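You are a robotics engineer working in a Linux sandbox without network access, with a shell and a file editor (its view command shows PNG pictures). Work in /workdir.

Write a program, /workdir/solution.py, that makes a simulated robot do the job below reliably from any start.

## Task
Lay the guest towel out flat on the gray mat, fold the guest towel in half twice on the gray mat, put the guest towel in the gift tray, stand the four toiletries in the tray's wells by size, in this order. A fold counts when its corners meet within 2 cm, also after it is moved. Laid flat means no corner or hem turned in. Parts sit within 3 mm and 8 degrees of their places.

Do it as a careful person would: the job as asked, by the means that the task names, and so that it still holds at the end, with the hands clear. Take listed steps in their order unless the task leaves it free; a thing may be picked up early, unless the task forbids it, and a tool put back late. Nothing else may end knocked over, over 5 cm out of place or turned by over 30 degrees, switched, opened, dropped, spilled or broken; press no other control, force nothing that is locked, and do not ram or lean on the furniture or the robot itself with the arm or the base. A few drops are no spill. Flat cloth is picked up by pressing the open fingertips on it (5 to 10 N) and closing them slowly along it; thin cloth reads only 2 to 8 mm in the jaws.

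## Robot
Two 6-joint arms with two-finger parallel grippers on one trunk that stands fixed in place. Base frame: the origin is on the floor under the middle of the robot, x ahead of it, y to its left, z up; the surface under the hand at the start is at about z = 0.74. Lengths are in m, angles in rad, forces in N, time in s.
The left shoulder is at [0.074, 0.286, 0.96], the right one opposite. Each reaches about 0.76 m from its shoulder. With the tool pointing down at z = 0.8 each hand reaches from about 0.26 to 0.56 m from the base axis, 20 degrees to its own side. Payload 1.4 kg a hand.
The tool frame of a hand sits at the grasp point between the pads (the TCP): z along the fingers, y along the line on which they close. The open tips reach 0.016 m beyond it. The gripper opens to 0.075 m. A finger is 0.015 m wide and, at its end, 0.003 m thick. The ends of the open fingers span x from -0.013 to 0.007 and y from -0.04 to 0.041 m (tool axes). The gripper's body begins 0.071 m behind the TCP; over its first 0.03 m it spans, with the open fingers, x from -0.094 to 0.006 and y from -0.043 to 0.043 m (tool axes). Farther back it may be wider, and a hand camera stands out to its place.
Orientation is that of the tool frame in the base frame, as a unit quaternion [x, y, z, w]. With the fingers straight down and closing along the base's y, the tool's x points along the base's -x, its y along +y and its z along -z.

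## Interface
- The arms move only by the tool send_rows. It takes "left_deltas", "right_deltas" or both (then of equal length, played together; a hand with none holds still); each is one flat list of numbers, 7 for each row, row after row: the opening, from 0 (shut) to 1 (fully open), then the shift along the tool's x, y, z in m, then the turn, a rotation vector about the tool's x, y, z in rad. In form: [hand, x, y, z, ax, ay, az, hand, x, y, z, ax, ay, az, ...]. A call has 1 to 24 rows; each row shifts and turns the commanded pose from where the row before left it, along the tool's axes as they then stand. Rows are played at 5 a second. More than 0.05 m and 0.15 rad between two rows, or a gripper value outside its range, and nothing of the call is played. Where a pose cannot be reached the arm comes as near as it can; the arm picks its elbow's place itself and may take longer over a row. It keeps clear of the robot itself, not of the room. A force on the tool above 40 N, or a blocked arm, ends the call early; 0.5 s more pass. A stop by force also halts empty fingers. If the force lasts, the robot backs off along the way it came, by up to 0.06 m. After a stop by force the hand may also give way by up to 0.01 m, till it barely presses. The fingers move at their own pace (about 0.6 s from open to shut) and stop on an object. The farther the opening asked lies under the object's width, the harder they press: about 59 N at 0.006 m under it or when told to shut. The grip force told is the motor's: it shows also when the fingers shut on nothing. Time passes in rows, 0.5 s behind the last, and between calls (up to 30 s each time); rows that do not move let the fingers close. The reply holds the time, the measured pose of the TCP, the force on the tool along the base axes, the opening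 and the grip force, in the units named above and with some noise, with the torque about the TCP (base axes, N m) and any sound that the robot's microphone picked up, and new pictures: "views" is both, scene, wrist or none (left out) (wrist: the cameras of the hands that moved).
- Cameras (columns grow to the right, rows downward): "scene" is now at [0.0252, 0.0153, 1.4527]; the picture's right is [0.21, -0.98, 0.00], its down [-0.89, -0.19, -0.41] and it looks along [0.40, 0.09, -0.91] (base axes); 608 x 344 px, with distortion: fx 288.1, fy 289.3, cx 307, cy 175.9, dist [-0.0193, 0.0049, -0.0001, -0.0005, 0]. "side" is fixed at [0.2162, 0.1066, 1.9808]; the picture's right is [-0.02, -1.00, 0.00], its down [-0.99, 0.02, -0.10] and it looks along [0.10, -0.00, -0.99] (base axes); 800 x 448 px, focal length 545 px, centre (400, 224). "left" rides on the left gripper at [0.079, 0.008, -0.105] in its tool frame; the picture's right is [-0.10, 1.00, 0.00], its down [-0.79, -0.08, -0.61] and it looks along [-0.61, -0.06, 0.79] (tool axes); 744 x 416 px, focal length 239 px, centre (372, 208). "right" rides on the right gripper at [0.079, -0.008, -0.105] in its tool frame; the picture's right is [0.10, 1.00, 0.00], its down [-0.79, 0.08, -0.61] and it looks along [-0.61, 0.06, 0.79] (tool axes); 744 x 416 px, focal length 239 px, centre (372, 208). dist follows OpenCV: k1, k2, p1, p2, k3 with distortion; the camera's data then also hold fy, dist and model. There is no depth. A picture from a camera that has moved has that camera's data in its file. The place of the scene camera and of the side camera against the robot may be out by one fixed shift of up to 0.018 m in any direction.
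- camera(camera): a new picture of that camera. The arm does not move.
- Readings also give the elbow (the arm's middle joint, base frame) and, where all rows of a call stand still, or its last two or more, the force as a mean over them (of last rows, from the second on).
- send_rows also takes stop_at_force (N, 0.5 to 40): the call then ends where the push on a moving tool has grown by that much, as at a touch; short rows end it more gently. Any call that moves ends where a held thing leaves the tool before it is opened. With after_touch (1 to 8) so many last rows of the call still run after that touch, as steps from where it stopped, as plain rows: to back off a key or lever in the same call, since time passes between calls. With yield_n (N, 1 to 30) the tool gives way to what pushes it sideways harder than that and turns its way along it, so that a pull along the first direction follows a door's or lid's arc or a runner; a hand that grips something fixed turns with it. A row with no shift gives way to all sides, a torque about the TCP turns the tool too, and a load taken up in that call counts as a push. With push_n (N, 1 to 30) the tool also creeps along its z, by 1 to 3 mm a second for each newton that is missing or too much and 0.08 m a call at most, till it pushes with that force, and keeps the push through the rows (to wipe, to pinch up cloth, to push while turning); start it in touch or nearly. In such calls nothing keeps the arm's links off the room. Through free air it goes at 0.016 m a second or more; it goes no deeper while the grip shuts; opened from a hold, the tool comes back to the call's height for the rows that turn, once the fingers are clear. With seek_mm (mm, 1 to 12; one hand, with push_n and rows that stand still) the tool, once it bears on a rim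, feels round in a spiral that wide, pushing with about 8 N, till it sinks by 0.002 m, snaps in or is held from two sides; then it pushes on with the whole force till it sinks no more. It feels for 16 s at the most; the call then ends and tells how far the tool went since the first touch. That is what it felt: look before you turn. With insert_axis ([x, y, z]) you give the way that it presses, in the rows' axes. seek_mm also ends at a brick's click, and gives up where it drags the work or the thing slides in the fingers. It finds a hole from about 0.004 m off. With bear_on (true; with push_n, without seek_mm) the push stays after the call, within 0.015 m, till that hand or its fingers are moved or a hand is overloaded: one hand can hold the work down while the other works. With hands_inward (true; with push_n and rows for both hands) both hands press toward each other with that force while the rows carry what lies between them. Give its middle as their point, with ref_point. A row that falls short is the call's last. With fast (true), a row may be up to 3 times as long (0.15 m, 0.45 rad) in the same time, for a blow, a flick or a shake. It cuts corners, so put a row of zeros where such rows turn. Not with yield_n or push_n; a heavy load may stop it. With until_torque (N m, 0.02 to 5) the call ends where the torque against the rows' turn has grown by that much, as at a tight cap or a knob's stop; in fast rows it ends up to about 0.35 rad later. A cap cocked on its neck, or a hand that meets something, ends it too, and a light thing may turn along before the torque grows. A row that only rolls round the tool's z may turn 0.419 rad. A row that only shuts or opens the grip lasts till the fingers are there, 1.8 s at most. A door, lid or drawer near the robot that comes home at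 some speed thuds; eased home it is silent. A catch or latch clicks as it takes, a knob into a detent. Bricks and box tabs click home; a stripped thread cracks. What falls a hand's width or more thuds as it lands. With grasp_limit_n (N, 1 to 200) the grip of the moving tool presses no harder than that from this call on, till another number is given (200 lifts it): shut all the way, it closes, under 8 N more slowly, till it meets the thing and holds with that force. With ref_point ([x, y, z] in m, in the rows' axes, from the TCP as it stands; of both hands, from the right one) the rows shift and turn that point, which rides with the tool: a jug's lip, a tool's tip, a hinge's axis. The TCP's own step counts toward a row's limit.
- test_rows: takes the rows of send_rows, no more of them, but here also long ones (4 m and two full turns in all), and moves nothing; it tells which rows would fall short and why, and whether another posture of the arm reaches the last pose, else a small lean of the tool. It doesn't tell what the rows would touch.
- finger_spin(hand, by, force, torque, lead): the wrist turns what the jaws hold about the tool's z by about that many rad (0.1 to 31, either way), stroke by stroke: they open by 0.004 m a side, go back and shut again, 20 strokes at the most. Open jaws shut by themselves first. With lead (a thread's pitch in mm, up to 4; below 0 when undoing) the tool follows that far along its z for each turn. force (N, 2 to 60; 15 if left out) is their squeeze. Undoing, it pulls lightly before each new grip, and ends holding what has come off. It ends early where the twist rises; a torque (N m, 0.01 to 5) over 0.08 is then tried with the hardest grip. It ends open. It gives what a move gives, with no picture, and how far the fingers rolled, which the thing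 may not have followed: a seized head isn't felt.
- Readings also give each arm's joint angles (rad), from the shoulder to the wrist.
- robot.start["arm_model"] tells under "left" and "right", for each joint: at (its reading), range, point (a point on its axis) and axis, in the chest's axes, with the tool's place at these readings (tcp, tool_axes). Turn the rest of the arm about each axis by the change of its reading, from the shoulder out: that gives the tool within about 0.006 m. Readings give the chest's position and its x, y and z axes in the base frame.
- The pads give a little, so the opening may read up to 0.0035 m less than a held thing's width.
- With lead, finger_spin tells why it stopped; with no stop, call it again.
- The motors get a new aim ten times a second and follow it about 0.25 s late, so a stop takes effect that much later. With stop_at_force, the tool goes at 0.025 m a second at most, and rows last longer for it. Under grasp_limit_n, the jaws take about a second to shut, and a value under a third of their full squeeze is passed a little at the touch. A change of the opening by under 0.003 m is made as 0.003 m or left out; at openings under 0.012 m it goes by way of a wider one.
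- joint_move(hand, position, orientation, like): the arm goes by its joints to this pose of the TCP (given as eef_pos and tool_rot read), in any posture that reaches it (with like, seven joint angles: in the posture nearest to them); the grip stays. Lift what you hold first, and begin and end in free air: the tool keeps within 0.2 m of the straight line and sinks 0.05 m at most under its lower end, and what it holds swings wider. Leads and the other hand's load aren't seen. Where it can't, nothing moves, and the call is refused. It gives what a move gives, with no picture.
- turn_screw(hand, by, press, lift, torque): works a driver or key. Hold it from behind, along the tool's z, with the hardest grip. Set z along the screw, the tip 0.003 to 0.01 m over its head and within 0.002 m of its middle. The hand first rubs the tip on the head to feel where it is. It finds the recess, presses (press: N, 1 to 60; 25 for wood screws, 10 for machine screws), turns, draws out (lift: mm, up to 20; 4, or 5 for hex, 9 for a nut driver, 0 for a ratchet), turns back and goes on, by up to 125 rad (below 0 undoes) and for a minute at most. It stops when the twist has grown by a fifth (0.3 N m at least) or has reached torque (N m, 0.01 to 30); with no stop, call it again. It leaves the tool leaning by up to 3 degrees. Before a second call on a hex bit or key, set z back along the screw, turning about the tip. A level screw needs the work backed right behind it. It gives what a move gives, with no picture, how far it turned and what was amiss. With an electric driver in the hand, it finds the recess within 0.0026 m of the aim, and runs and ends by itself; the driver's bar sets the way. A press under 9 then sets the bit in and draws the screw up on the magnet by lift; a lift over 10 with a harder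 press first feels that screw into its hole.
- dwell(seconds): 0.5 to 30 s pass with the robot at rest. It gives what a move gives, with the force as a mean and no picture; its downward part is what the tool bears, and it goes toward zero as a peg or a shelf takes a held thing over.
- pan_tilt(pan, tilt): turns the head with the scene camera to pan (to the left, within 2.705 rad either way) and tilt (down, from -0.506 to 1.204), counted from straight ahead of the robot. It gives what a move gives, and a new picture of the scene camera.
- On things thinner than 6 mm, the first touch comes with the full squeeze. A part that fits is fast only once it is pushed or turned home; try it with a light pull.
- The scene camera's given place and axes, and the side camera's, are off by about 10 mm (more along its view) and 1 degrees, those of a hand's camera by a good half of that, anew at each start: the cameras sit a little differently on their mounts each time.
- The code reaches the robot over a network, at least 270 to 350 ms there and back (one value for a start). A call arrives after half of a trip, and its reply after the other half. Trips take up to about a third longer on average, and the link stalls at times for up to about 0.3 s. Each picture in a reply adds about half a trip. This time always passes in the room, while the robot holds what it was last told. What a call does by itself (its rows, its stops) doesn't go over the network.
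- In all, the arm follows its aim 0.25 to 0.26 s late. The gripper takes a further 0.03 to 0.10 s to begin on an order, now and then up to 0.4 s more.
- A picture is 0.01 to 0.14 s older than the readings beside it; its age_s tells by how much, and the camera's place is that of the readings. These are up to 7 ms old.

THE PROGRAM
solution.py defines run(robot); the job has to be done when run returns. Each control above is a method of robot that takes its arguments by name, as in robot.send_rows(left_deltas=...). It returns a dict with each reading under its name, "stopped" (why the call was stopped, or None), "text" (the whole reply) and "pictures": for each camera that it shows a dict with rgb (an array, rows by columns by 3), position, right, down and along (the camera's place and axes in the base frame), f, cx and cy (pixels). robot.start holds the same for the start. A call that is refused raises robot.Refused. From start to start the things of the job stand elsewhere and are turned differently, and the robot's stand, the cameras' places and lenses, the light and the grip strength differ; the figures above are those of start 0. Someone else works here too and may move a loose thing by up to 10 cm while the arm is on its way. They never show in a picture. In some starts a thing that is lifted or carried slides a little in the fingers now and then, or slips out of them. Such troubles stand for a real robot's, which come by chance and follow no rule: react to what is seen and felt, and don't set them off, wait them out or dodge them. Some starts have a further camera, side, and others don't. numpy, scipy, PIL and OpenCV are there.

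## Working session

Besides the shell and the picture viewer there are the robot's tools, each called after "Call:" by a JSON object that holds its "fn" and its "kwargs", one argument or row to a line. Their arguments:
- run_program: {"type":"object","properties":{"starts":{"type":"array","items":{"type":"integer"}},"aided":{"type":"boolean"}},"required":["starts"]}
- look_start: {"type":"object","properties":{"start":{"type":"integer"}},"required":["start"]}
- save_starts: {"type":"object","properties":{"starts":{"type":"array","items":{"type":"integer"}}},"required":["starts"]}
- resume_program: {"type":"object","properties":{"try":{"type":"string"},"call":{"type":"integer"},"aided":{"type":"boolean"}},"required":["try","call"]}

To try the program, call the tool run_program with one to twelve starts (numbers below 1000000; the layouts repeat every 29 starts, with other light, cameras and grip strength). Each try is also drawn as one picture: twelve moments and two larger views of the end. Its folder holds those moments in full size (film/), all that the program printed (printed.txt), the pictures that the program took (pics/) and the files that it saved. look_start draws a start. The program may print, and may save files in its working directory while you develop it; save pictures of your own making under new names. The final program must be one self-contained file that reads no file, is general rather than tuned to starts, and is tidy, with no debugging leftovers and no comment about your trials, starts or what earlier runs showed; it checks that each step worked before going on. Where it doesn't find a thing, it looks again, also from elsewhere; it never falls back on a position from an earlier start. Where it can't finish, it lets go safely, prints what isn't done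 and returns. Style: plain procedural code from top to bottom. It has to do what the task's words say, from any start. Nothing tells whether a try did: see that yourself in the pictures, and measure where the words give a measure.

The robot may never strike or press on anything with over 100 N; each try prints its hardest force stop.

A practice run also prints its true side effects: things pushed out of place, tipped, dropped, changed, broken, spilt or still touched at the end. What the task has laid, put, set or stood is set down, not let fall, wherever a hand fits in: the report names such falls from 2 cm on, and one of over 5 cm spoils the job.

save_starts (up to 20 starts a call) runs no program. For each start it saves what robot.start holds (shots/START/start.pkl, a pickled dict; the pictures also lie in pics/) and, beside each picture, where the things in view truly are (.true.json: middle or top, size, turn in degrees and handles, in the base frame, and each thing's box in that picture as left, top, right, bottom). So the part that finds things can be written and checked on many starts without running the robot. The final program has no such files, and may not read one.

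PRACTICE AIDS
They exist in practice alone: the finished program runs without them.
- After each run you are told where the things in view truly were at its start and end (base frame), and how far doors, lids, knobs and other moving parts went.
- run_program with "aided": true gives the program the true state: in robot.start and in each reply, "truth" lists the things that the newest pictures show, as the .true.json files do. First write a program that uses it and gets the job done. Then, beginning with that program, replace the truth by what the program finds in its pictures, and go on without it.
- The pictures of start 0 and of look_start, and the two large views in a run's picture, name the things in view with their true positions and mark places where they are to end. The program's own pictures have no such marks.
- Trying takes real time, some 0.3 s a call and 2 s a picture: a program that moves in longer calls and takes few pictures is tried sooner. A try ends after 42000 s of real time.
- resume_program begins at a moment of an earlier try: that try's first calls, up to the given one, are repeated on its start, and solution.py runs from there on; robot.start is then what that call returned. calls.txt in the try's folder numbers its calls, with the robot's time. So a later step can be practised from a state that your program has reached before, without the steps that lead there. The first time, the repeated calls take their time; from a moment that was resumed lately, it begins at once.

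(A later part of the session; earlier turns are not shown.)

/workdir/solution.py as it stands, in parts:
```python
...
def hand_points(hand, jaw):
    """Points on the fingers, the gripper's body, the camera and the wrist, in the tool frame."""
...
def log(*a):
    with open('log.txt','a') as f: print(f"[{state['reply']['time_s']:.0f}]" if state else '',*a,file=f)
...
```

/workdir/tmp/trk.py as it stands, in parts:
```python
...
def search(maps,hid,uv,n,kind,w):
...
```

```bash
cd /workdir; cat src/i_fold.py
```

```text
# ---------------------------------------------------------------- folding

POISE, MEET = 0.028, 0.0195
STRIP_HALF, PACKET_HALF = np.array([0.185, 0.062]), np.array([0.101, 0.07])


def turned_over(grip, corner, outward, inset, flap):
    """The grip as it lays its edge, turned over, on a corner that lies below; so much cloth unrolls from the fingers."""
    end = landing(corner - outward * inset, -grip["inward"], -grip["side"], flap, grip["layers"], MAT_TOP + LAYER * grip["layers"])
    return {**end, "corner": corner, "outward": outward, "tilt": grip["tilt"], "jaw": grip["jaw"] + 0.015}


def follow_edge(hand, end):
    """Shift an edge's place with the hem below it, as the slanted hand's camera has just seen that."""
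    corner = edge_near(seen(hand), end["corner"], -end["inward"], end["outward"], MAT_TOP + 0.003)
    log("edge", end["corner"], corner, fingertip(hand))
    tw("hover")
    if corner is not None:
        end.update(spot=end["spot"] + corner - end["corner"], corner=corner)


def follow_corner(hand, end, limit):
    """Shift an edge's place with the corner below it, as the hand's camera has just seen that."""
    level = end["floor"] + 0.5 * (end["floor"] - MAT_TOP) - 0.002
    corner = corner_near(seen(hand), end["corner"], -end["inward"], end["outward"], level)
    log("far", hand, end["corner"], corner, (fingertip(hand)[:2] - (end["corner"] if corner is None else corner)) @ end["inward"], fingertip(hand)[2] - MAT_TOP)
    if corner is not None and length(corner - end["corner"]) < limit:
        end.update(spot=end["spot"] + corner - end["corner"], corner=corner)


def follow_hem(ends, hands, limit, gap):
    """Let these hands follow their corners, and keep the two places a gap apart, so that the held hem isn't stretched."""
    for hand in hands:
        follow_corner(hand, ends[hand], limit)
    apart = ends["left"]["spot"] - ends["right"]["spot"]
    log("gap", length(apart) - gap)
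    for hand, end in ends.items():
        end["spot"] = end["spot"] - SIDE[hand] * unit(apart) * (length(apart) - gap) / 2
    tw("hover")


def lay_on(ends, gap):
    """Line the held hem up with the corners below while the layers still slide on each other, then set it straight down."""
    follow_hem(ends, HANDS, 0.05, gap)
    for hand, end in ends.items():
        fit_turn(hand, end)
    for stop in ((0.034, 0.042, 0.3), (0.006, 0.058, 0.1)):
        if not carry({h: [hover(end, *stop)] * 3 for h, end in ends.items()}, 0.015, "wrist"):
            return False
        follow_hem(ends, HANDS, 0.018, gap)
    move({h: [clamp_step(end, 0.0, UP * POISE, 3)] for h, end in ends.items()})
    for k in range(3):
        goals = {h: clamp_step(end, 0.0, UP * POISE)[:2] for h, end in ends.items()}
        off = {h: goal for h, goal in goals.items() if not k or length(goal[0] - measured(h)[0]) > 0.003}
        if not off or not correct(off, "wrist"):
            break
        follow_hem(ends, off, 0.018, gap)
    set_down(ends, POISE, 0.035)
    return True


def first_fold(rim):
    """Lift the near hem, which draws the far one within reach, and lay it on that."""
    near_left, near_right, _, _ = corners_of(rim)
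    along = unit(near_left - near_right)
    ahead, grips, ends = -left_of(along), {}, {}

    def track_of(grip):
        return [hover(grip, *stop) for stop in ((0.0, 0.03, 0.3), (-0.02, 0.15, 0.2), (0.0, 0.11, 0.0), (0.04, 0.075, -0.3))]
    for hand, corner in (("right", near_right), ("left", near_left)):
        grips[hand] = clamp(corner - SIDE[hand] * along * INSET, ahead, -1, play=0.15)
        steady_tilt(hand, grips[hand], track_of)
    if not take(grips, rim):
        return False
    gap = length(fingertip("left") - fingertip("right")) - V["slack"]
    if not carry({h: track_of(grip) + track_of(grip)[-1:] for h, grip in grips.items()}, 0.025, "wrist"):
        return False
    for hand, grip in grips.items():
        outward = SIDE[hand] * along
        ends[hand] = turned_over(grip, grip["spot"] + ahead * 0.135 + outward * INSET, outward, INSET + SIDE[hand] * V["glide"], V["flap1"][hand])
    return lay_on(ends, gap)


def slant_for(hand, end, height, slope, most, jaw):
    """The largest cant with which a hand can set an edge down and slip out from under it, and what it then lacks in reach or room."""
    cants = np.arange(most, 0.25, -0.05)
    tip, (yaw, _, tilt) = hover(end, 0.0, height, 0.0)
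    axes = grip_axes(np.column_stack([np.full(len(cants), yaw), end["side"] * cants, np.full(len(cants), tilt)]))
    lack = sum(shortfall(hand, tip + at(-end["inward"], slope) * out, axes, jaw) for out in np.linspace(0, way_out(end, slope), 5))
    return cants[lack.argmin()], lack.min()


def second_fold(rim):
    """Lay the strip's left end on its right one. The fingers roll over with it, so that its two layers stay together."""
    near_moves, _, stays, moves = corners_of(rim)
    along = unit(stays - moves)
    grip = clamp(moves + unit(near_moves - moves) * 0.027, along, -1, 0.05, 2, play=0.15)
    radius, high = (length(stays - moves) - 0.09) / 2, LONG / 2 - 0.045

    def track_of(grip):
        arc = ((0.7, 0.4), (1.1, 0.2), (1.5, 0.0), (1.85, -0.2), (2.15, -0.35))
        return [hover(grip, 0.012, 0.035, 0.5)] + [hover(grip, radius * (1 - np.cos(a)), high * np.sin(a), cant) for a, cant in arc]
    log("fold2", steady_tilt("left", grip, track_of))
    track = track_of(grip)
    if not take({"left": grip}, rim, V["squeeze"]) or not carry({"left": track + track[-1:]}, 0.025, "wrist"):
        return False
    end = turned_over(grip, stays, left_of(along), 0.024 - V["across2"], 0.04 + V["short2"])
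    follow_corner("left", end, 0.08)
    end["turn"] = grip["turn"] * [1, 1, 0]
    cant = slant_for("left", end, 0.016, 0.15, 0.95, 0.026)[0]
    if not carry({"left": [hover(end, 0.025, 0.075, 0.45)] * 2}, 0.015, "wrist"):
        return False
    follow_corner("left", end, 0.03)
    if not carry({"left": [hover(end, 0.004, 0.045, cant)] * 2}, 0.015, "wrist"):
        return False
    follow_edge("left", end)
    cant = slant_for("left", end, 0.016, 0.15, cant, 0.026)[0]
    move({"left": [air_step("left", *hover(end, 0.0, 0.027, cant), rows=3)]})
    for k in range(3):
        goal = air_step("left", *hover(end, 0.0, 0.027, cant))[:2]
        if k and length(goal[0] - measured("left")[0]) < 0.003 or not correct({"left": goal}, "wrist"):
            break
        follow_edge("left", end)
    tw("held2")
    slip_out("left", end, 0.011, 0.15, 0.012)
    return True


def open_second(rim, pose, half):
    """Turn the folded towel's upper half back, so that it lies as a strip again."""
    inward = -ray(pose[2])
    grip = {**clamp(from_frame(half - [0, 0.027], pose), inward, 1, 0.045, 1, 0.15, MAT_TOP + 3 * LAYER), "rise": V["rise4"]}
    end = landing(from_frame(half - [LONG + 0.015, 0.027], pose), -inward, -1, 0.035, 2)

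    def track_of(grip):
        return [hover(grip, *stop) for stop in ((0.01, 0.03, 0.5), (0.05, 0.09, 0.3), (0.14, 0.125, 0.0), (0.23, 0.09, -0.3))]
    steady_tilt("left", grip, track_of)
    fit_turn("left", end)
    if not take({"left": grip}, rim, 12) or not carry({"left": track_of(grip) + [hover(end, 0.0, 0.04, 0.3)]}, 0.025):
        return False
    poise({"left": end})
    set_down({"left": end}, 0.012, 0.03)
    return True


# ---------------------------------------------------------------- carrying the folded towel

def packet_grip(make, pose, half, side, floor):
    """A grip on the folded towel's open end; its frame's x runs to that end, and the corners lie to the left."""
    grip = make(from_frame(half - [0, V["inset3"]], pose), -ray(pose[2]), side, V["depth3"], 4, play=0.1, floor=floor)
    if floor > MAT_TOP:
        grip["jaw"] = grip["depth"] + 0.008
    return {**grip, "pose": pose, "hang": 2 * half[0] - grip["depth"] - 0.01, "cant": V["cant3"], "force": V["force3"]}


def laying_packet(end):
    """The track that brushes the hanging packet down, and slants the fingers so that they can slip out."""
    hang, cant = end["hang"], end["cant"]
    return laying(end, hang, V["drag3"])[:2] + [hover(end, hang + V["drag3"] - 0.08, hang - 0.05, 0.7 * cant), hover(end, 0.0, 0.03, cant)]


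def strain(hand, grip):
    """What a grip on all layers costs a hand: it holds them best upright, within easy reach."""
    out = grip["spot"] - arm_base(hand)
    return fit_turn(hand, grip) + 3 * abs(grip["turn"][1]) + 3 * max(length(out) - 0.42, 0) + 0.1 * abs(wrap(grip["yaw"] - heading(out)))


def landing_strain(hand, end):
    """Choose the hand's tilt and cant for laying the packet down and the slope at which it leaves; tells what they cost."""
    options = []
    for tilt in (0.0, 0.12, -0.12, 0.25, -0.25):
        for slope in (0.45, 0.75, 1.1):
            cant, lack = slant_for(hand, {**end, "turn": (end["yaw"], tilt, 0.0)}, 0.02, slope, end["cant"], 0.036)
            options.append((4 * abs(tilt) + 6 * max(0.72 - cant, 0) + 0.6 * (slope - 0.45) + 10 * (lack > 0) + lack, tilt, cant, slope))
    cost, tilt, cant, slope = min(options)
    end.update(turn=np.array([end["yaw"], tilt, 0.0]), cant=cant, slope=slope)
    if cost < 12:
        cost += max(eased(hand, tip, wish, 0.008)[1] for tip, wish in laying_packet(end))
    return cost + 2 * max(length(end["spot"] - arm_base(hand)) - 0.42, 0)


def landings(half, goals, floor):
    """For each hand and each side of its jaws, the cheapest way to lay the packet down at one of the goals."""
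    found = []
    for hand in HANDS:
        for side in (1, -1):
            ends = [packet_grip(landing, goal, half, side, floor) for goal in goals]
            costs = [landing_strain(hand, end) for end in ends]
            found.append((min(costs), hand, ends[np.argmin(costs)]))
    log("landings", [(round(float(c), 2), h, e["side"], round(float(e["cant"]), 2), round(float(e["pose"][2]), 2)) for c, h, e in found])
    return sorted(found, key=lambda option: option[0])


def plan_carry(pose, half, options):
    """The cheapest way from a pose to one of the landings: its cost, the hand, and the two grips."""
    plans = []
    for cost, hand, end in options:
        grip = packet_grip(clamp, pose, half, end["side"], ground(pose[:2]))
        plans.append((cost + strain(hand, grip), hand, grip, end))
    return min(plans, key=lambda plan: plan[0])


def tray_poses(half):
    """The two ways in which the folded towel can lie in the tray's compartment, with the spare length at its open end."""
    lies = state["tray"][2] + np.array([0.5, -0.5]) * np.pi
    return [np.append(from_frame(COMPARTMENT, state["tray"]) - ray(lie) * np.clip(0.107 - half[0], 0, 0.015), lie) for lie in lies]


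def handy_pose(pose, half, options):
    """A pose on the mat, near this one, from which the folded towel goes best to one of the landings, and what that costs."""
    found = [(np.inf, pose)]
    for turned in -np.array([0.5, 0.65, 0.8, 1.0, 1.15]) * np.pi:
        goals = [np.append(spot, state["place"][2] + turned) for spot in from_frame(plan_grid(0.03, (0.08, -0.16), (0.18, 0.15)).reshape(-1, 2), state["place"])]
        edges = np.array([from_frame(box_points([*-half, 0], [*half, 0], (5, 5, 1))[:, :2], goal) for goal in goals])
        free = (room_around(edges).min(1) > 0.035) & (box_distance(in_frame(edges, state["mat"]), MAT).max(1) < -0.01)
        for cost, hand, end in options[:2]:
            grips = [packet_grip(clamp, goal, half, end["side"], MAT_TOP) for goal in np.array(goals)[free]]
            prices = [3 * max(length(grip["spot"] - arm_base(hand)) - 0.4, 0) + 3 * max(0.3 - grip["spot"][0], 0) + length(grip["pose"][:2] - pose[:2])
                      + 0.1 * abs(wrap(grip["pose"][2] - pose[2])) for grip in grips]
            found += [(cost + prices[k] + strain(hand, grips[k]), grips[k]["pose"]) for k in np.argsort(prices)[:12:3]]
    log("handy", min(found, key=lambda option: option[0]))
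    return min(found, key=lambda option: option[0])[::-1]


def follow_tray(end):
    """Shift a landing in the tray with the tray, if the head's picture shows that it has been moved."""
    before, tray = state["tray"], tray_near(without_load(look("scene")))
    log("tray now", None if tray is None else tray - before)
    if tray is not None and 0.015 < length(tray[:2] - before[:2]) < 0.13 and abs(wrap(tray[2] - before[2])) < 0.5:
        note_tray(tray)
        turned = wrap(tray[2] - before[2])
        end.update(spot=from_frame(in_frame(end["spot"], before), tray), inward=ray(heading(end["inward"]) + turned), turn=end["turn"] + [turned, 0, 0])


def carry_packet(rim, hand, grip, end):
    """Hang the folded towel up by all its layers at its open end, and lay it down as the end grip tells."""
    log("carry", hand, grip["side"], grip["turn"], end["turn"], end["cant"], end["slope"], end["pose"])
    if not take({hand: grip}, rim, V["squeeze3"]):
        return False
    tw("nipped")
    hang, (top, wish) = end["hang"], laying_packet(end)[0]
    passed = np.linspace(grip["spot"] + grip["inward"] * 0.8 * hang, top[:2], 20)
    under = [solid[3] for solid in state["solids"].values() if box_distance(in_frame(passed, solid[0]), solid[1]).min() < 0.13]
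    high = max(max(under + [MAT_TOP]) + hang + 0.04, top[2])
    stops = (0.005, 0.04, 0.6), (0.25 * hang, 0.7 * hang, 0.4), (0.7 * hang, hang + 0.02, 0.2), (0.8 * hang, high - grip["floor"], 0.0)
    if not carry({hand: [hover(grip, *stop) for stop in stops]}, 0.03):
        return False
    first, places = aimed_angles(hand), sweep(hand, aimed_tip(hand), at(top, high), 4)
    if not carry({hand: [(place, first + (unwound(hand, top, wish) - first) * k / 4) for k, place in enumerate(places)]}, 0.04):
        return False
    if end["floor"] > MAT_TOP:
        follow_tray(end)
    track = laying_packet(end)
    if not carry({hand: track[:1] * 4}, 0.03, DEV_BOTH):
        return False
    tw("over4")
    if not carry({hand: track}, 0.022):
        return False
    settle({hand: air_step(hand, *track[-1])[:2]}, 0.004, 1)
    slip_out(hand, end, 0.013, end["slope"], V["widen3"])
    state["open"] = heading(-end["inward"])
    return True
```

```bash
cd /workdir; sed -n 1,330p src/h_cloth.py
```

```text
# ---------------------------------------------------------------- gripping cloth

DEPTH, INSET, LAYER = 0.026, 0.02, 0.0036
DICE = np.random.default_rng(0)
TURNS = np.stack(np.meshgrid(np.linspace(-1, 1, 9), np.arange(-18, 19) * 0.05, [0, 0.2, 0.45]), -1).reshape(-1, 3)


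def clamp(edge_at, inward, side, depth=DEPTH, layers=1, play=0.3, floor=MAT_TOP):
    """A grip on an edge: one fingertip pins the cloth, on this side of the yaw, and the other scoops the edge up."""
    rise = LAYER * layers
    return dict(spot=edge_at + inward * depth, inward=inward, side=side, depth=depth, layers=layers, rise=rise, floor=floor,
                yaw=heading(inward) - side * np.pi / 2, tilt=0.0, play=play, kind="clamp", jaw=min(depth + 0.01 + 0.6 * rise, JAW))


def landing(edge_at, inward, side, depth=DEPTH, layers=1, floor=MAT_TOP, play=0.3):
    """A grip as it sets its edge down: only the pinning fingertip touches."""
    return {**clamp(edge_at, inward, side, depth, layers, play, floor), "kind": "landing"}


def nip(outer, inward, side, jaw, floor):
    """A grip on all four layers from above: both fingertips draw them up into a ridge."""
    return {**clamp(outer, inward, side, jaw / 2, 4, 0.1, floor), "kind": "nip", "jaw": jaw}


def clamp_pose(grip, jaw, yaw, tilt, lean):
    """The fingertips' middle and the hand's angles when a grip has closed to this opening."""
    jaw = jaw * (grip["kind"] != "nip")
    cant = {"clamp": np.arcsin(grip["rise"] / max(jaw, 0.008 + 1.1 * grip["rise"])), "landing": -0.12, "nip": 0.0}[grip["kind"]] - lean
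    place = grip["spot"] - grip["side"] * left_of(ray(yaw)) * jaw * np.cos(cant)[..., None] / 2
    height = grip["floor"] + grip["rise"] - jaw * np.sin(cant) / 2 + 0.005 * np.abs(np.sin(tilt))
    return at(place, height), np.stack([yaw, grip["side"] * cant, tilt], -1)


def clamp_step(grip, jaw, shift, rows=1):
    tip, angles = clamp_pose(grip, max(jaw, 0.004 + grip["rise"]), *grip["turn"])
    return tip_step(tip + shift, grip_axes(angles), jaw, rows)


def fit_turn(hand, grip):
    """Choose the yaw, tilt and lean that reach and room allow for a grip; returns their cost."""
    def lack_of(turns):
        lack = 0.0
        for jaw in (grip["jaw"], 0.004 + grip["rise"]):
            tip, angles = clamp_pose(grip, jaw, *turns.T)
            axes = grip_axes(angles)
            pressed = tip - axes[..., 2] * TIP - UP * 0.006
            lack = lack + shortfall(hand, tip, axes, jaw) + np.maximum(0.5 - reach_margin(hand, pressed, axes) / 0.09, 0)
        return lack
    allowed = ((TURNS[:, 2] == 0) | (grip["kind"] == "landing")) & (np.abs(TURNS[:, 1]) < (0.31 if grip["layers"] > 2 else 1))
    changes = TURNS[allowed] * [grip["play"], 1, 1] - [0, grip["tilt"], 0]
    options = changes + [grip["yaw"], grip["tilt"], 0]
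    grip["turn"], cost = cheapest(options, length(changes * [2, 1, 0.8]), lack_of)
    return cost


def holding(hand, least=0.0008):
    return state["jaw"][hand] == 0 and grip_width(hand) > least


def press(hand, force, rows):
    """Let the fingertips sink till they bear on what is under them."""
    down = {"insert_axis": (-state["aim"][hand][1][2]).tolist()} if abs(aimed_angles(hand)[2]) > 0.15 else {}
    move({hand: [step(rows=rows)]}, push_n=force, **down)
    for _ in range(4):
        if state["reply"][hand + "_ft_force"][2] < 5:
            move({hand: [step(state["aim"][hand][0] - UP * 0.003), step(rows=2)]})


def lift_off(hand):
    move({hand: [step(state["aim"][hand][0] + UP * 0.02, rows=2), air_step(hand, aimed_tip(hand) + UP * 0.07, aimed_angles(hand), rows=2)]})


def slide(spot, shift, spin=0.0):
    """Press on the cloth with the open fingertips and push it along, turning it about them; returns whether they got there."""
    options, level = [], ground(spot) + 0.004
    for hand in HANDS:
        wish = np.array([(bearing(hand, spot) + bearing(hand, spot + shift) - spin) / 2, 0.0, 0.0])
        angles, cost = eased(hand, at(spot, level), wish, JAW)
        last, more = eased(hand, at(spot + shift, level), angles + [spin, 0, 0], JAW)
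        options.append((cost + more + 3 * (abs(angles[1]) + abs(last[1])) + length(spot - arm_base(hand)), hand, angles, last))
    cost, hand, angles, last = min(options, key=lambda option: option[0])
    log("slide", hand, round(cost, 2), spot, shift, spin, angles, last)
    park([other for other in HANDS if other != hand])
    if cost > 16 or not travel({hand: (at(spot, level + 0.055), angles)}, JAW):
        return False
    press(hand, 6.5, 20)
    there = move({hand: [tip_step(aimed_tip(hand) + at(shift, 0.0), grip_axes(last)), step(rows=2)]}, 0.012, push_n=6.5)
    lift_off(hand)
    return there


def take(grips, rim, squeeze=200):
    """Grip the cloth where it lies as the rim tells, scooping deeper with each try; returns whether the hands hold it."""
    park([h for h in HANDS if h not in grips and not holding(h)])
    for least in (0.0022, 0.0016, 0.0012):
        if max(fit_turn(h, grip) for h, grip in grips.items()) > 14:
            return False
        poses = {h: clamp_pose(grip, grip["jaw"], *grip["turn"]) for h, grip in grips.items()}
        if not travel({h: (tip + UP * 0.06, angles) for h, (tip, angles) in poses.items()}, JAW, "wrist"):
            return False
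        shifts, over, closing = {}, {}, {}
        for hand, grip in grips.items():
            stack = grip["floor"] + grip["rise"] - ground(grip["spot"])
            shifts[hand] = drift(seen(hand), rim, grip["spot"], 0.06 + 4 * stack, grip["floor"] + grip["rise"])
            log("drift", hand, shifts[hand], grip["turn"], grip["spot"])
            if shifts[hand] is None or fit_turn(hand, {**grip, "spot": grip["spot"] + shifts[hand]}) > 16:
                return False
            over[hand] = clamp_step(grip, grip["jaw"], at(shifts[hand], 0.007 + 0.65 * stack), 3)
        if not move({h: [leg] for h, leg in over.items()}):
            return False
        settle({h: leg[:2] for h, leg in over.items()}, 0.002, 2)
        for hand, grip in grips.items():
            press(hand, grip.get("force", 6.5), 8 + int((grip["floor"] + grip["rise"] - ground(grip["spot"])) / 0.004))
            tip, angles = poses[hand]
            log("down", hand, fingertip(hand) - tip - at(shifts[hand], 0.0), grip_angles(measured(hand)[1]), state["reply"][hand + "_ft_force"])
            sunk = aimed_tip(hand) - tip + at(-0.008 * ray(angles[0]) * np.sin(angles[2]), 0.001 - 0.002 * ramp(length(tip[:2] - arm_base(hand)), 0.22, 0.32))
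            closing[hand] = [clamp_step(grip, jaw, sunk) for jaw in np.arange(grip["jaw"], 0.0085 + grip["rise"], -0.004)]
            closing[hand] += [clamp_step(grip, 0.0, sunk + UP * 0.0003 * k) for k in range(4)]
        if grip["kind"] == "nip":
            move({hand: [step(jaw=0.026, rows=8)]}, push_n=8.0, grasp_limit_n=200)
            move({hand: [step(jaw=0.0, rows=3), step(rows=3)]}, views=DEV_VIEWS, grasp_limit_n=squeeze)
        else:
            move({h: legs[:-4] for h, legs in closing.items()}, grasp_limit_n=200)
            move({h: legs[-4:] for h, legs in closing.items()}, views=DEV_VIEWS, grasp_limit_n=squeeze)
        for hand, grip in grips.items():
            if state["jaw"][hand] > 0 or state["reply"][hand + "_finger_force"] < min(25, 0.6 * squeeze):
                move({hand: [step(jaw=0.0), step(rows=2)]})
                log("squeeze", state["reply"][hand + "_finger_force"])
            log("closed", hand, fingertip(hand) - clamp_pose(grip, 0.004 + grip["rise"], *grip["turn"])[0] - at(shifts[hand], 0.0), grip_width(hand), state["reply"][hand + "_ft_force"])
            if holding(hand, least):
                grip["spot"] = grip["spot"] + shifts[hand]
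            else:
                move({hand: [step(jaw=grip["jaw"], rows=4)]})
                grip["rise"] += 0.0018
        grips = {h: grip for h, grip in grips.items() if not holding(h)}
        if not grips:
            return True
    return False


def carry(tracks, speed=0.035, views=None):
    """Lead gripping hands along their tracks (fingertip place and wished angles); returns whether they still hold."""
    paths, before = {h: [] for h in tracks}, {h: (aimed_tip(h), aimed_angles(h)) for h in tracks}
    for stops in zip(*tracks.values()):
        after = {h: (tip, unwound(h, tip, wish)) for h, (tip, wish) in zip(tracks, stops)}
        count = 1 + int(max(length(after[h][0] - before[h][0]) for h in tracks) / (2.01 * speed + 0.02))
        for hand in tracks:
            paths[hand] += [air_step(hand, *(a + (b - a) * k / count for a, b in zip(before[hand], after[hand])))
                            for k in range(1, count + 1)]
        before = after
    return move(paths, speed, views) and all(holding(h) for h in tracks)


def hover(grip, back, height, cant):
    """A track's stop over a grip's place, so far toward the cloth's body, with the fingers leaning that way."""
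    yaw, tilt, lean = grip["turn"]
    return at(grip["spot"] + grip["inward"] * back, grip["floor"] + height), (yaw, grip["side"] * (cant - 1.5 * lean), tilt)


def laying(grip, hang, drag):
    """The track that brushes hanging cloth down, so that it lies flat behind its edge when that has come to a grip's place."""
    stops = [(hang + drag + 0.01, hang + 0.04, 0.15), (hang + drag - 0.025, hang, 0.25),
             (hang + drag - 0.08, hang - 0.045, 0.3), (0.025, 0.028 + grip["rise"], 0.3)]
    return [hover(grip, *stop) for stop in stops]


def steady_tilt(hand, grip, track_of):
    """Give a grip the tilt that also serves the track that goes with it; returns what the two cost."""
    fit_turn(hand, grip)
    grip["tilt"] = grip["turn"][1]
    for tip, (yaw, cant, _) in track_of(grip):
        grip["tilt"] = eased(hand, tip, (yaw, cant, grip["tilt"]), 0.008)[0][2]
    cost = fit_turn(hand, grip)
    return cost + 0.5 * abs(grip["turn"][1]) + max(eased(hand, tip, wish, 0.008)[1] for tip, wish in track_of(grip))


def poise(grips, height=0.012):
    """Bring the held edges to rest so high over their places, in the posture in which they are set down."""
    over = {h: clamp_step(grip, 0.0, UP * height, 2) for h, grip in grips.items()}
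    move({h: [leg] for h, leg in over.items()})
    settle({h: leg[:2] for h, leg in over.items()})


def set_down(grips, height=0.012, brush=0.0):
    """From their poise: pin the held edges, let them unroll, brush over them so far, and lift the hands off."""
    paths = {}
    for hand, grip in grips.items():
        (aim_p, aim_R), (p, R, _, _) = state["aim"][hand], clamp_step(grip, 0.0, UP * height)
        log("set", hand, measured(hand)[0] - p, grip["spot"], grip["turn"])
        off, twist = aim_p - p - UP * 0.002, aim_R @ R.T
        legs = [clamp_step(grip, 0.0, off, 4)]
        legs += [clamp_step(grip, jaw, off) for jaw in np.linspace(0.008 + grip["rise"], grip["jaw"], 8)]
        legs += [clamp_step(grip, grip["jaw"], off + UP * z, 2) for z in (0.0, V["brush"])]
        tip, angles = clamp_pose(grip, grip["jaw"], *grip["turn"])
        tip = tip + off - at(grip["inward"] * brush, 0.0)
        paths[hand] = [step(p, twist @ R, jaw, rows) for p, R, jaw, rows in legs]
        paths[hand] += [air_step(hand, tip + UP * z, angles, grip["jaw"], rows) for z, rows in ((V["brush"], 1 + int(brush / 0.01)), (0.04, 2), (0.07, 2))]
    move(paths)


def way_out(end, slope):
    """How far fingers that rise at a slope have to go back till the edge that they held has slid off."""
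    return (end["depth"] + 0.028) / np.hypot(1, slope)


def slip_out(hand, end, drop, slope, widen):
    """Lower the slanted fingers so far, raise the upper one, and draw them out from under the edge that they hold."""
    p, R = state["aim"][hand]
    log("slip", fingertip(hand) - at(end["spot"], end["floor"]), grip_angles(measured(hand)[1]), grip_width(hand))
    jaw, loose = grip_width(hand) + widen, p - UP * drop + R[:, 1] * np.sign(R[2, 1]) * widen / 2
    move({hand: [step(p - UP * drop, rows=3), step(loose, jaw=jaw, rows=3), step(rows=2)]}, views=DEV_VIEWS)
    tw("opened")
    p = loose + at(-end["inward"], slope) * way_out(end, slope)
    move({hand: [step(p, rows=9), air_step(hand, p + R[:, 2] * TIP + UP * 0.05, aimed_angles(hand) * [1, 0.5, 1], jaw + 0.02, 3)]})


def stroke(hand, start, end, height):
    """Draw the trailing fingertips from one place to another, just above the cloth, which pushes humps out of it."""
    lying = landing(end, unit(start - end), 1 if np.cos(heading(end - start) + np.pi / 2 - bearing(hand, end)) > 0 else -1, 0.0)
    lying["turn"] = np.array([lying["yaw"], 0.0, 0.0])
    run = length(start - end)
    if travel({hand: hover(lying, run, height + 0.035, 0.3)}, 0.008):
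        over = air_step(hand, *hover(lying, run, height + 0.008, 0.3), rows=3)
        move({hand: [over]})
        settle({hand: over[:2]})
        move({hand: [air_step(hand, *hover(lying, back, height, 0.3), rows=2) for back in np.linspace(run, 0, 5)]})
        log("stroked", fingertip(hand)[2] - MAT_TOP)
        move({hand: [air_step(hand, *hover(lying, 0.0, height + 0.05, 0.15))]})


def feel(spots, closing, level):
    """The heights at which shut fingertips, which close along a heading, come to bear at these places; none if they are out of reach."""
    options = []
    for hand in HANDS:
        angles, cost = eased(hand, at(spots[0], level), (bearing(hand, spots[0]) + wrap(closing + np.pi / 2 - bearing(hand, spots[0]), np.pi), 0.0, 0.0))
        options.append((cost + length(spots[0] - arm_base(hand)), hand, angles))
    cost, hand, angles = min(options, key=lambda option: option[0])
    park([other for other in HANDS if other != hand])
    heights = []
    if cost < 10 and travel({hand: (at(spots[0], level + 0.04), angles)}, 0.0):
        for spot in spots:
            over = tip_step(at(spot, level + 0.017), grip_axes(angles), rows=2)
            move({hand: [over, step()]})
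            settle({hand: over[:2]}, 0.002, 1)
            press(hand, 6.5, 14)
            heights.append(fingertip(hand)[2])
            log("felt", hand, fingertip(hand), spot, angles, state["reply"][hand + "_ft_force"])
            move({hand: [tip_step(at(aimed_tip(hand), level + 0.025), grip_axes(angles), rows=2)]})
        move({hand: [step(state["aim"][hand][0] + UP * 0.03, jaw=0.03, rows=2)]})
    return heights


def open_hands(hands):
    for hand in hands:
        if state["jaw"][hand] == 0:
            move({hand: [air_step(hand, aimed_tip(hand) + UP * z, aimed_angles(hand), 0.04, 3) for z in (0.0, 0.06)]})


def let_go():
    """Trail whatever cloth the hands hold down onto the mat, and open them."""
    held = [h for h in HANDS if holding(h) and aimed_tip(h)[2] > 0.82]
    open_hands([h for h in HANDS if h not in held])
    if held:
        park([h for h in HANDS if h not in held])
        first = {"left": 0.15 if len(held) > 1 else -0.03, "right": -0.15 if len(held) > 1 else -0.08}
        carry({h: [(at(from_frame(stop, state["place"]), z), aimed_angles(h) * [1, 0, 0])
                   for stop, z in (([0.14, first[h]], 0.95), ([0.02, SIDE[h] * 0.15], 0.77))] for h in held})
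        open_hands(held)


# ---------------------------------------------------------------- laying the towel flat

def room_around(points):
    """How far these places on the mat are from all that stands on it."""
    return np.min([box_distance(in_frame(points, pose), half) - rounding for pose, half, rounding, _ in state["solids"].values()], 0)


def work_place():
    """Where the flat towel lies best for both hands: the middle of its near hem, and the heading across it."""
    mat, options = state["mat"], []
    near, edges = max(0.014 - MAT[0], 0.255 - mat[0]), box_points([0, -LONG / 2, 0], [SHORT, LONG / 2, 0], (9, 9, 1))[:, :2]
    places = np.array([np.append(from_frame([near, v], mat), mat[2]) for v in np.arange(-0.15, MAT[1] - LONG / 2 - 0.02, 0.01)])
    rooms = np.array([room_around(from_frame(edges, place)).min() for place in places])
    for k in np.nonzero(rooms >= min(0.025, rooms.max()))[0][:8]:
        place = places[k]
        grip = clamp(from_frame([0.0, INSET - LONG / 2], place), ray(place[2]), -1)
        far = turned_over(grip, from_frame([SHORT / 2 + 0.022, -LONG / 2], place), -left_of(ray(mat[2])), INSET + 0.01, DEPTH)
        cost = fit_turn("right", grip) + fit_turn("right", far)
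        cost += fit_turn("left", clamp(from_frame([0.09, -LONG / 2], place), left_of(ray(mat[2])), 1, 0.035, 2, 0.15))
        options.append(cost - 8 * min(rooms[k], 0.045) + 2 * place[1])
    log("place", np.round(options, 2))
    return places[rooms >= min(0.025, rooms.max())][np.argmin(options)]


def depths(rim, cell=0.015):
    """Places on the cloth, and how far within its rim they lie."""
    spots = plan_grid(cell, rim.min(0), rim.max(0)).reshape(-1, 2)
    within = np.array([cv2.pointPolygonTest(rim.astype(np.float32), spot, True) for spot in spots.astype(np.float32).tolist()])
    return spots[within > 0], within[within > 0]


def fetch(rim):
    """Take the towel by a ridge in its middle, lift it clear of everything and hold it over the work place."""
    spots, within = depths(rim)
    walls = clearance(at(spots, FLOOR + 0.009))
    options = []
    for spot in spots[np.argsort(-np.minimum(within, 0.035) - 2 * np.minimum(np.where(walls < 0.009, walls - 0.04, 0), 0) + 0.1 * length(spots - rim.mean(0)))[:6]]:
        for hand in HANDS:
            for inward in ray(bearing(hand, spot) + np.array([0.5, 0.25, 0.75]) * np.pi):
                grip = nip(spot - inward * 0.025, inward, 1, 0.05, ground(spot))
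                options.append((fit_turn(hand, grip) + length(spot - arm_base(hand)) + DICE.random(), hand, grip))
    _, hand, grip = min(options, key=lambda option: option[0])
    log("fetch", _, hand, grip["spot"])
    if take({hand: grip}, rim) and grip_width(hand) < 0.024:
        top, yaw = from_frame([0.14, -0.06], state["place"]), aimed_angles(hand)[0]
        stops = (grip["spot"], 0.08), (grip["spot"], 0.25), (0.8 * grip["spot"] + 0.2 * top, 0.38), (top, 0.38)
        carry({hand: [(at(xy, MAT_TOP + z), (yaw, 0.0, 3.2 * max(z - 0.11, 0))) for xy, z in stops]}, 0.03)


def corner_clamp(tip, onward, side, inset=INSET, depth=DEPTH):
    """A grip on the hem that runs on from a tip, or on the one that runs back from it."""
    along = tip["on"] if onward else tip["back"]
    grip = clamp(tip["at"] + along * inset, left_of(along) * (1 if onward else -1), side, depth, play=0.45)
    return {**grip, "inset": inset, "corner": tip["at"], "onward": onward}


def free_corner(rim, shown, away, chance):
    """A grip for the left hand on what looks most like a free corner, far from a place; chance varies the choice."""
    options = []
```

```bash
cd /workdir; cp solution.py tmp/sol_x18.py; cat > tmp/geo31.py <<'E'
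import re,glob,sys,numpy as np,ast
sys.path.insert(0,'.')
import solution as m
rows=[]
for f in sorted(glob.glob('runs/031_*/log.txt')):
    for l in open(f):
        g=re.search(r'TOUCH (\S+) (\[.*?\]) (\S+) (\S+) (\[.*?\])',l)
        if g: rows.append((g[1],np.array(ast.literal_eval(g[2])),float(g[3]),float(g[4]),ast.literal_eval(g[5])))
def finger_task(j):
    return np.array([[x,s*(j/2+y),.016] for x in (-.0075,.0075) for y in (0,.003) for s in (1,-1)])
for t,d,h,j,F in sorted(rows,key=lambda r:(round(r[3],2),round(r[1][0],1),r[1][2])):
    if t=='ref': continue
    P=m.hand_points('left',j); k=(P@d).argmax()
    box=np.array([[x,y,z] for x in(-.094,.006) for y in (-.043,.043) for z in (-.071,-.101)])
    print(d.round(2),'j',round(j,3),'h',round(h*1000,1),'model',round((P@d).max()*1000,1),P[k].round(3),'taskbox',round((box@d).max()*1000,1),'tip',round((finger_task(j)@d).max()*1000,1),F[2])
E
python tmp/geo31.py
```

```text
[-0.68 -0.72  0.11] j 0.0 h 101.4 model 103.2 [-0.1   -0.058 -0.062] taskbox 87.2 tip 9.1 12.4
[-0.68  0.7   0.24] j 0.0 h 74.4 model 93.7 [-0.1    0.058 -0.062] taskbox 77.0 tip 10.9 10.9
[-0.68  0.66  0.3 ] j 0.0 h 67.6 model 88.2 [-0.1    0.058 -0.062] taskbox 71.4 tip 12.0 8.4
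[-0.68 -0.61  0.41] j 0.0 h 58.0 model 78.1 [-0.1   -0.058 -0.062] taskbox 61.2 tip 13.4 1.5
[-0.43 -0.89  0.14] j 0.0 h 86.2 model 86.5 [-0.1   -0.058 -0.062] taskbox 69.3 tip 8.1 16.7
[-0.41 -0.87  0.28] j 0.0 h 62.7 model 74.1 [-0.1   -0.058 -0.062] taskbox 56.1 tip 10.2 1.9
[-0.42  0.82  0.38] j 0.0 h 44.5 model 66.5 [-0.1    0.058 -0.062] taskbox 48.2 tip 11.7 -3.2
[-0.42  0.76  0.5 ] j 0.0 h 35.3 model 55.6 [-0.1    0.058 -0.062] taskbox 37.2 tip 13.4 4.0
[-0.21  0.93  0.3 ] j 0.0 h 46.8 model 56.8 [-0.1    0.058 -0.062] taskbox 38.9 tip 9.1 0.0
[-0.2   0.89  0.41] j 0.0 h 24.3 model 46.7 [-0.1    0.058 -0.062] taskbox 28.5 tip 10.7 10.8
[-0.21  0.82  0.54] j 0.0 h 14.1 model 34.9 [-0.1    0.058 -0.062] taskbox 16.6 tip 12.6 1.8
[-0.04  0.91  0.41] j 0.0 h 10.7 model 31.9 [-0.1    0.058 -0.062] taskbox 14.3 tip 9.6 3.5
[-0.05  0.84  0.54] j 0.0 h 12.2 model 20.0 [-0.1    0.058 -0.062] taskbox 2.3 tip 11.5 7.8
[-0.68 -0.72  0.11] j 0.04 h 100.8 model 102.9 [-0.1   -0.058 -0.062] taskbox 86.9 tip 23.5 12.5
[-0.69 -0.69  0.21] j 0.039 h 81.1 model 96.0 [-0.1   -0.058 -0.062] taskbox 79.5 tip 24.3 0.9
[-0.7  -0.65  0.29] j 0.04 h 76.6 model 89.7 [-0.1   -0.058 -0.062] taskbox 73.1 tip 24.8 15.1
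[-0.7  -0.6   0.39] j 0.04 h 67.4 model 80.0 [-0.1   -0.058 -0.062] taskbox 63.2 tip 25.2 4.3
[-0.42  0.88  0.23] j 0.039 h 63.0 model 78.4 [-0.1    0.058 -0.062] taskbox 60.6 tip 26.5 15.3
[-0.44  0.82  0.37] j 0.039 h 56.7 model 68.9 [-0.1    0.058 -0.062] taskbox 50.7 tip 27.7 17.5
[-0.42  0.76  0.49] j 0.039 h 44.4 model 55.6 [-0.1    0.058 -0.062] taskbox 37.3 tip 28.2 14.3
[-0.21  0.9   0.39] j 0.039 h 38.1 model 48.9 [-0.1    0.058 -0.062] taskbox 30.7 tip 28.0 12.3
[-0.23  0.81  0.54] j 0.04 h 28.8 model 36.4 [-0.1    0.058 -0.062] taskbox 18.0 tip 28.8 7.0
[-0.02 -0.92  0.39] j 0.039 h 23.5 model 31.1 [-0.1   -0.058 -0.062] taskbox 13.6 tip 27.3 7.6
[-0.05  0.84  0.54] j 0.04 h 29.5 model 25.1 [-0.015  0.026  0.005] taskbox 2.3 tip 28.2 11.9
[-0.7  -0.71  0.09] j 0.075 h 105.2 model 105.6 [-0.1   -0.058 -0.062] taskbox 90.0 tip 35.3 7.7
[-0.7   0.69  0.2 ] j 0.074 h 95.2 model 97.2 [-0.1    0.058 -0.062] taskbox 80.9 tip 36.1 8.1
[-0.7   0.65  0.3 ] j 0.074 h 86.2 model 88.9 [-0.1    0.058 -0.062] taskbox 72.3 tip 36.1 11.0
[-0.68 -0.61  0.41] j 0.075 h 80.7 model 78.3 [-0.1   -0.058 -0.062] taskbox 61.4 tip 36.2 -0.5
[-0.43  0.87  0.25] j 0.075 h 79.7 model 77.8 [-0.1    0.058 -0.062] taskbox 60.0 tip 42.3 0.5
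[-0.42  0.83  0.38] j 0.075 h 67.5 model 65.8 [-0.1    0.058 -0.062] taskbox 47.5 tip 42.6 2.9
[-0.42  0.75  0.51] j 0.075 h 60.2 model 54.5 [-0.1    0.058 -0.062] taskbox 36.1 tip 41.7 2.7
[-0.21  0.94  0.26] j 0.074 h 65.6 model 59.5 [-0.1    0.058 -0.062] taskbox 41.7 tip 43.5 14.3
[-0.21  0.89  0.4 ] j 0.074 h 51.8 model 47.9 [-0.1    0.058 -0.062] taskbox 29.6 tip 43.7 14.8
[-0.23 -0.82  0.53] j 0.075 h 42.2 model 41.4 [-0.015 -0.044  0.005] taskbox 18.7 tip 43.2 5.0
[-0.03 -0.92  0.4 ] j 0.074 h 42.2 model 42.1 [-0.015 -0.043  0.005] taskbox 14.2 tip 43.5 13.5
[-0.02 -0.84  0.55] j 0.075 h 40.8 model 39.2 [-0.015 -0.044  0.005] taskbox -1.1 tip 42.7 8.9
[-0.03 -0.99  0.15] j 0.075 h 69.1 model 53.4 [-0.06  -0.062 -0.06 ] taskbox 34.4 tip 42.7 10.7
[ 0.06 -0.95  0.31] j 0.075 h 50.9 model 43.4 [ 0.008 -0.044  0.005] taskbox 19.4 tip 43.9 10.7
```

```bash
cd /workdir; cat tools/sub.py tools/rd.py; cat tmp/land.py; cat tools/fake.py; cat tools/ops.py
```

```text
def sub(f,a,b):
    s=open(f).read(); assert s.count(a)==1,(f,a,s.count(a)); open(f,'w').write(s.replace(a,b))
import re
def repdef(path,name,new):
    s=open(path).read(); m=re.search(r'^def '+name+r'\(.*?(?=^\n\n(?:def |# -)|\Z)',s,re.S|re.M); assert m,name
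    open(path,'w').write(s[:m.start()]+new.strip('\n')+'\n'*bool(new.strip())+s[m.end():] if new.strip() else s[:m.start()]+s[m.end():].lstrip('\n'))
import sys,os,pickle,numpy as np,time
sys.path.insert(0,'/workdir/tools'); sys.path.insert(0,'/workdir'); os.chdir('/workdir/tmp')
import viz, solution as m
m.log=lambda *a:None
for n in map(int,sys.argv[1:]):
    class R: start=pickle.load(open(f'/workdir/shots/{n}/start.pkl','rb')); known=viz.truth(n)
    m.begin(R); m.truth_solids.__globals__['state']['mat']=np.array([*R.known['gray mat_top']['top'][:2],0.0]); m.truth_solids(); m.state['berth']=0.015
    t=time.time(); pl=m.state['place']=m.work_place(); t1=time.time(); half=m.PACKET_HALF
    pose=np.append(m.from_frame([0.062,max(0.3-pl[1],-0.087)],pl),-np.pi/2)
    op=m.landings(half,m.tray_poses(half),m.FLOOR); t2=time.time(); c,h,g,e=m.plan_carry(pose,half,op)
    s=f"{n:2d} tray {m.state['tray'].round(2)} best {op[0][0]:.1f} {op[0][1][0]}{op[0][2]['side']:+d} c{op[0][2]['cant']:.2f} t{op[0][2]['turn'][1]:.2f} | plan {c:.1f} {h[0]}{e['side']:+d} c{e['cant']:.2f} hd{m.wrap(e['pose'][2]):.1f}"
    if c>op[0][0]+0.8:
        goal,b=m.handy_pose(pose,half,op)
        if b<c-0.4: c,h,g,e=m.plan_carry(goal,half,op); s+=f" -> {goal.round(2)} {c:.1f} {h[0]}{e['side']:+d} c{e['cant']:.2f}"
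    goals=[m.packet_home()+c for c in ([0,0,0],[0.04,0,-np.pi/2],[0.04,-0.06,-np.pi/2])]; goals=[g for g in goals if m.room_around(g[:2])>0.11]
    b=m.plan_carry(e['pose'],half,m.landings(half,goals,m.MAT_TOP))
    print(s,f"s{e['slope']} back {b[0]:.1f} {b[1][0]} {b[3]['pose'][2]:.1f} [{time.time()-t2:.1f}]")
# offline smoke test: flat-shaded pictures, perfect arms, towel follows a script
import sys,pickle,numpy as np,os,json,importlib.util,cv2,copy,time
sys.path.insert(0,'/workdir/tools')
import viz
from scipy.spatial.transform import Rotation as Rot
class Fake:
    class Refused(Exception): pass
    def __init__(s,n,mod):
        s.start=pickle.load(open(f'/workdir/shots/{n%29}/start.pkl','rb')); s.m=mod; s.T=viz.truth(n)
        s.start['truth']=list(s.T.values()); s.r=dict(s.start); s.k=0; s.mount={}; s.releases=0; s.held=False; s.shut=False
        for h in('left','right'):
            p,R=s.pose(s.start,h); q=s.start['pictures'][h]; s.mount[h]=R.T@(np.array(q['position'])-p),R.T@np.column_stack([q['right'],q['down'],q['along']])
        s.head=dict(s.start['pictures']['scene']); s.mat=np.array(s.T['gray mat_top']['top'][:2])
    def pose(s,r,h): return np.array(r[h+'_eef_pos']),Rot.from_quat(r[h+'_tool_rot']).as_matrix()
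    def towel(s):
        k=s.releases-1; m=s.m; f=lambda P:m.from_frame(np.array(P),m.state['place'])
        if k<0:
            e=pickle.load(open('/workdir/tmp/rims.pkl','rb'))[0]; o=s.mat-[0.371,0.19]; return e[4][:,:2]+o,e[2][::3]+o
        if k==0: P=f([[0.06,0.15],[0.06,-0.18],[0.3,-0.06],[0.31,0.15]]); return P[[3,0,1,2]],P
        if k==1 and s.held and s.r['left_eef_pos'][2]>0.79 and s.r['right_eef_pos'][2]>0.79 and s.r['left_grip_width']<0.01 and s.r['right_grip_width']<0.01: P=f([[0.02,0.188],[0.02,-0.188],[0.155,-0.188],[0.155,0.188]])
        elif k==1: P=f([[0,0.188],[0,-0.188],[0.258,-0.188],[0.258,0.188]])
        elif k==2: P=f([[0.02,0.188],[0.02,-0.188],[0.15,-0.188],[0.15,0.188]])-[0,m.V['way']*0.0*(s.held and s.shut)]
        elif m.state.get('expect') is not None: P=m.from_frame(np.array([[.098,.068],[-.098,.068],[-.098,-.068],[.098,-.068]]),m.state['expect'])
        else: P=f((np.array([[0.025,0.188],[0.025,0.005],[0.155,0.005],[0.155,0.188]])-[0,0.0])*[1,m.V['way']])[::m.V['way']]
        return P,P
    def render(s,name,r):
        q=dict(s.head if name=='scene' else s.start['pictures'][name])
        if name!='scene':
            p,R=s.pose(r,name); cp,cR=s.mount[name]; A=R@cR; q.update(position=p+R@cp,right=A[:,0],down=A[:,1],along=A[:,2])
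        q={k:(np.array(v) if isinstance(v,list) else v) for k,v in q.items()}
        if q.get('dist') is None: q.pop('dist',None)
        im=np.zeros_like(q['rgb']); im[:]=(200,155,105)
        def poly(P,col):
            P=np.concatenate([np.linspace(a,b,20) for a,b in zip(P,np.roll(P,-1,0))]); uv=viz.proj(q,P)-0.5; uv=np.clip(uv[np.isfinite(uv).all(1)],-9000,9000)
            if len(uv)>2: cv2.fillPoly(im,[np.round(uv*16).astype(np.int32)],col,cv2.LINE_AA,4)
        poly(viz.rect(s.mat,[0.4,0.9],0,0.7413)[::30],(150,150,150))
        b=s.T['black prep board']; poly(viz.rect(b['centre'],b['size'],b['yaw'],0.75)[::30],(70,70,72))
        b=s.T['gift tray']; poly(viz.rect(b['centre'],b['size'],b['yaw'],0.774)[::30],(105,80,70))
        P=s.towel()[1]; poly(np.c_[P,np.full(len(P),0.745 if s.releases<4 else s.m.ground(P.mean(0))+0.015)],(160,135,200))
        if name!='scene':
            for side in(1,-1):
                uv=viz.proj(q,p+s.m.finger_points(r[name+'_grip_width']+0.002,side)@R.T)-0.5; cv2.fillConvexPoly(im,cv2.convexHull(np.round(uv).astype(np.int32)),(35,35,35))
        q['rgb']=im; return q
    def done(s,r,cams):
        r['pictures']={c:s.render(c,r) for c in cams}; t=copy.deepcopy(s.start['truth'])
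        for x in t:
            if x['name']=='guest towel': x['own_corners']=np.c_[s.towel()[0],np.full(4,0.743)].tolist(); x['lies_open']=1.0 if s.releases==2 else 0.4
        r['truth']=t; s.r=r; return r
    def pan_tilt(s,pan,tilt):
        a=np.array([np.cos(pan)*np.cos(tilt),np.sin(pan)*np.cos(tilt),-np.sin(tilt)]); r=np.array([np.sin(pan),-np.cos(pan),0])
        s.head.update(along=a,right=r,down=np.cross(a,r)); return s.done(dict(s.r),['scene'])
    def camera(s,camera): return s.done(dict(s.r),[camera])
    def send_rows(s,**k):
        r=dict(s.r); lim=3 if k.get('fast') else 1; s.k+=1; hs=[h for h in('left','right') if h+'_deltas' in k]; r['stopped']=None; r['text']=''
        for h in hs:
            p,R=s.pose(r,h)
            rows=np.array(k[h+'_deltas']).reshape(-1,7); assert 1<=len(rows)<=24
            bad=9;room=9
            for row in rows:
                assert np.linalg.norm(row[1:4])<=0.05*lim+1e-9 and np.linalg.norm(row[4:])<=0.15*lim+1e-9
                p=p+R@row[1:4];R=R@Rot.from_rotvec(row[4:]).as_matrix()
                bad=min(bad,s.m.reach_margin(h,p,R)); room=min(room,s.m.clearance(p+s.m.hand_points(h,row[0]*0.075)@R.T).min())
            if bad<0 or room<-0.009: print('  call',s.k,h,'margin',round(float(bad),3),'room',round(float(room),3),p.round(3),s.m.joint_angles(h,p,R)[0].round(1))
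            if 'push_n' in k: A=R@np.array(k.get('insert_axis',[0,0,1.])); p=p+A*(s.m.ground(p[:2])+0.0032-p[2]-0.016*R[2,2])/A[2]; s.held=True; r[h+'_ft_force']=[0,0,10]
            r[h+'_eef_pos']=p.tolist();r[h+'_tool_rot']=Rot.from_matrix(R).as_quat().tolist();r[h+'_grip_width']=max(0.005,row[0]*0.075)
        if s.held and 'push_n' not in k and row[0]>0.1 and all(r[h+'_grip_width']>0.01 for h in('left','right')) and s.shut: s.held=False; s.releases+=1
        s.shut=any(r[h+'_grip_width']<0.01 for h in('left','right'))
        r['time_s']+=len(rows)*0.2+0.9
        return s.done(r,{'wrist':hs,'scene':['scene'],'both':hs+['scene']}.get(k.get('views'),[]))
for n in map(int,sys.argv[1:]):
    d=f'/workdir/tmp/fake_start{n}'; os.system(f'rm -rf {d}; mkdir -p {d}/pics'); os.chdir(d); t0=time.time()
    sp=importlib.util.spec_from_file_location('sol','/workdir/solution.py');m=importlib.util.module_from_spec(sp);sp.loader.exec_module(m)
    f=Fake(n,m); m.run(f); print(n,'ok sim',round(f.r['time_s']),'calls',f.k,'real',round(time.time()-t0)); sys.stdout.flush(); os.system('grep -E "${PAT:-MISS}" log.txt | grep -v TOWEL | grep -v "^  #" | head -20')
# ops.py RUN : corner offsets (cm; along = toward the open end, across = toward the hems) after each fold / carry
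import sys,re,glob,numpy as np
for d in sorted(glob.glob(f'/workdir/runs/{sys.argv[1]}_*')):
    out=[]; order=None; w=''; way=-1 if "'way': -1" in open(d+'/log.txt').read() else 1
    for l in open(d+'/log.txt'):
        if l.startswith('  #'): continue
        if re.match(r"\[\d+\] \{",l): V=eval(l[l.index('{'):]); out.append(l.split()[0]+str({k:V.get(k) for k in sys.argv[2:]}))
        m=re.match(r"\[\d+\] how (.*)",l)
        if m: w+=' '+m[1].replace(' ','')
        m=re.match(r'\[(\d+)\] closed \w+ \[.*?\] ([\d.]+)',l)
        if m: w+=' w%.1f'%(1000*float(m[2]))
        m=re.match(r'\[\d+\] slip \[.*?\] \[(.*?)\]',l)
        if m: w+=' cant%.2f'%abs(float(m[1].split()[1]))
        if 'FLAT' in l: w=''
        if 'MISS' in l and order is not None: out.append('   MISS'+w); w=''
        m=re.match(r'\[(\d+)\] (fold1|fold2|after (?!slide)\w+) TOWEL (\[\[.*?\]\]) open \S+ top (\S+)',l)
        if not m: continue
        c=np.array(eval(m[3]))*100
        if m[2]=="fold1":
            y=np.argsort(c[:,1]); R=y[:2][np.argsort(c[y[:2],2])]; L=y[2:][np.argsort(c[y[2:],2])]; order=[L[0],L[1],R[1],R[0]][::way]; c=c[order]
            al=(c[0]-c[3])[:2]; al/=np.linalg.norm(al); hd=np.arctan2(al[1],al[0]); M=np.array([al,[way*al[1],-way*al[0]]]).T
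            out.append('   %3s fold1 stays(%+.1f %+.1f) moves(%+.1f %+.1f) top %.1f'%(m[1],*(c[1]-c[0])[:2]@M,*(c[2]-c[3])[:2]@M,float(m[4])*100-74.1)+w); w=''; continue
        c=c[order]; rest=open(d+'/log.txt').read().split(l)[-1]; p=re.match(r'\[\d+\] packet \[(.*?)\]',re.sub(r'  #.*\n','',rest))
        if p and m[2]!='held2': hd=float(p[1].split()[2])
        al=np.array([np.cos(hd),np.sin(hd)]); o=(c-c[0])[:,:2]@np.array([al,[way*al[1],-way*al[0]]]).T; D=np.linalg.norm(o[:,None]-o,axis=-1)
        out.append('   %3s %-10s al %+.1f %+.1f %+.1f  ac %+.1f %+.1f %+.1f  z %s gap %.1f span %.1f top %.1f'%(m[1],m[2],*o[1:,0],*o[1:,1],np.round(c[:,2]-c[:,2].min(),1),o[2,0]-o[3,0],D.max(),float(m[4])*100-74.1)+w); w=''
    print(d[-9:],*[o+'\n' for o in out],end='\n' if not out else '')
```

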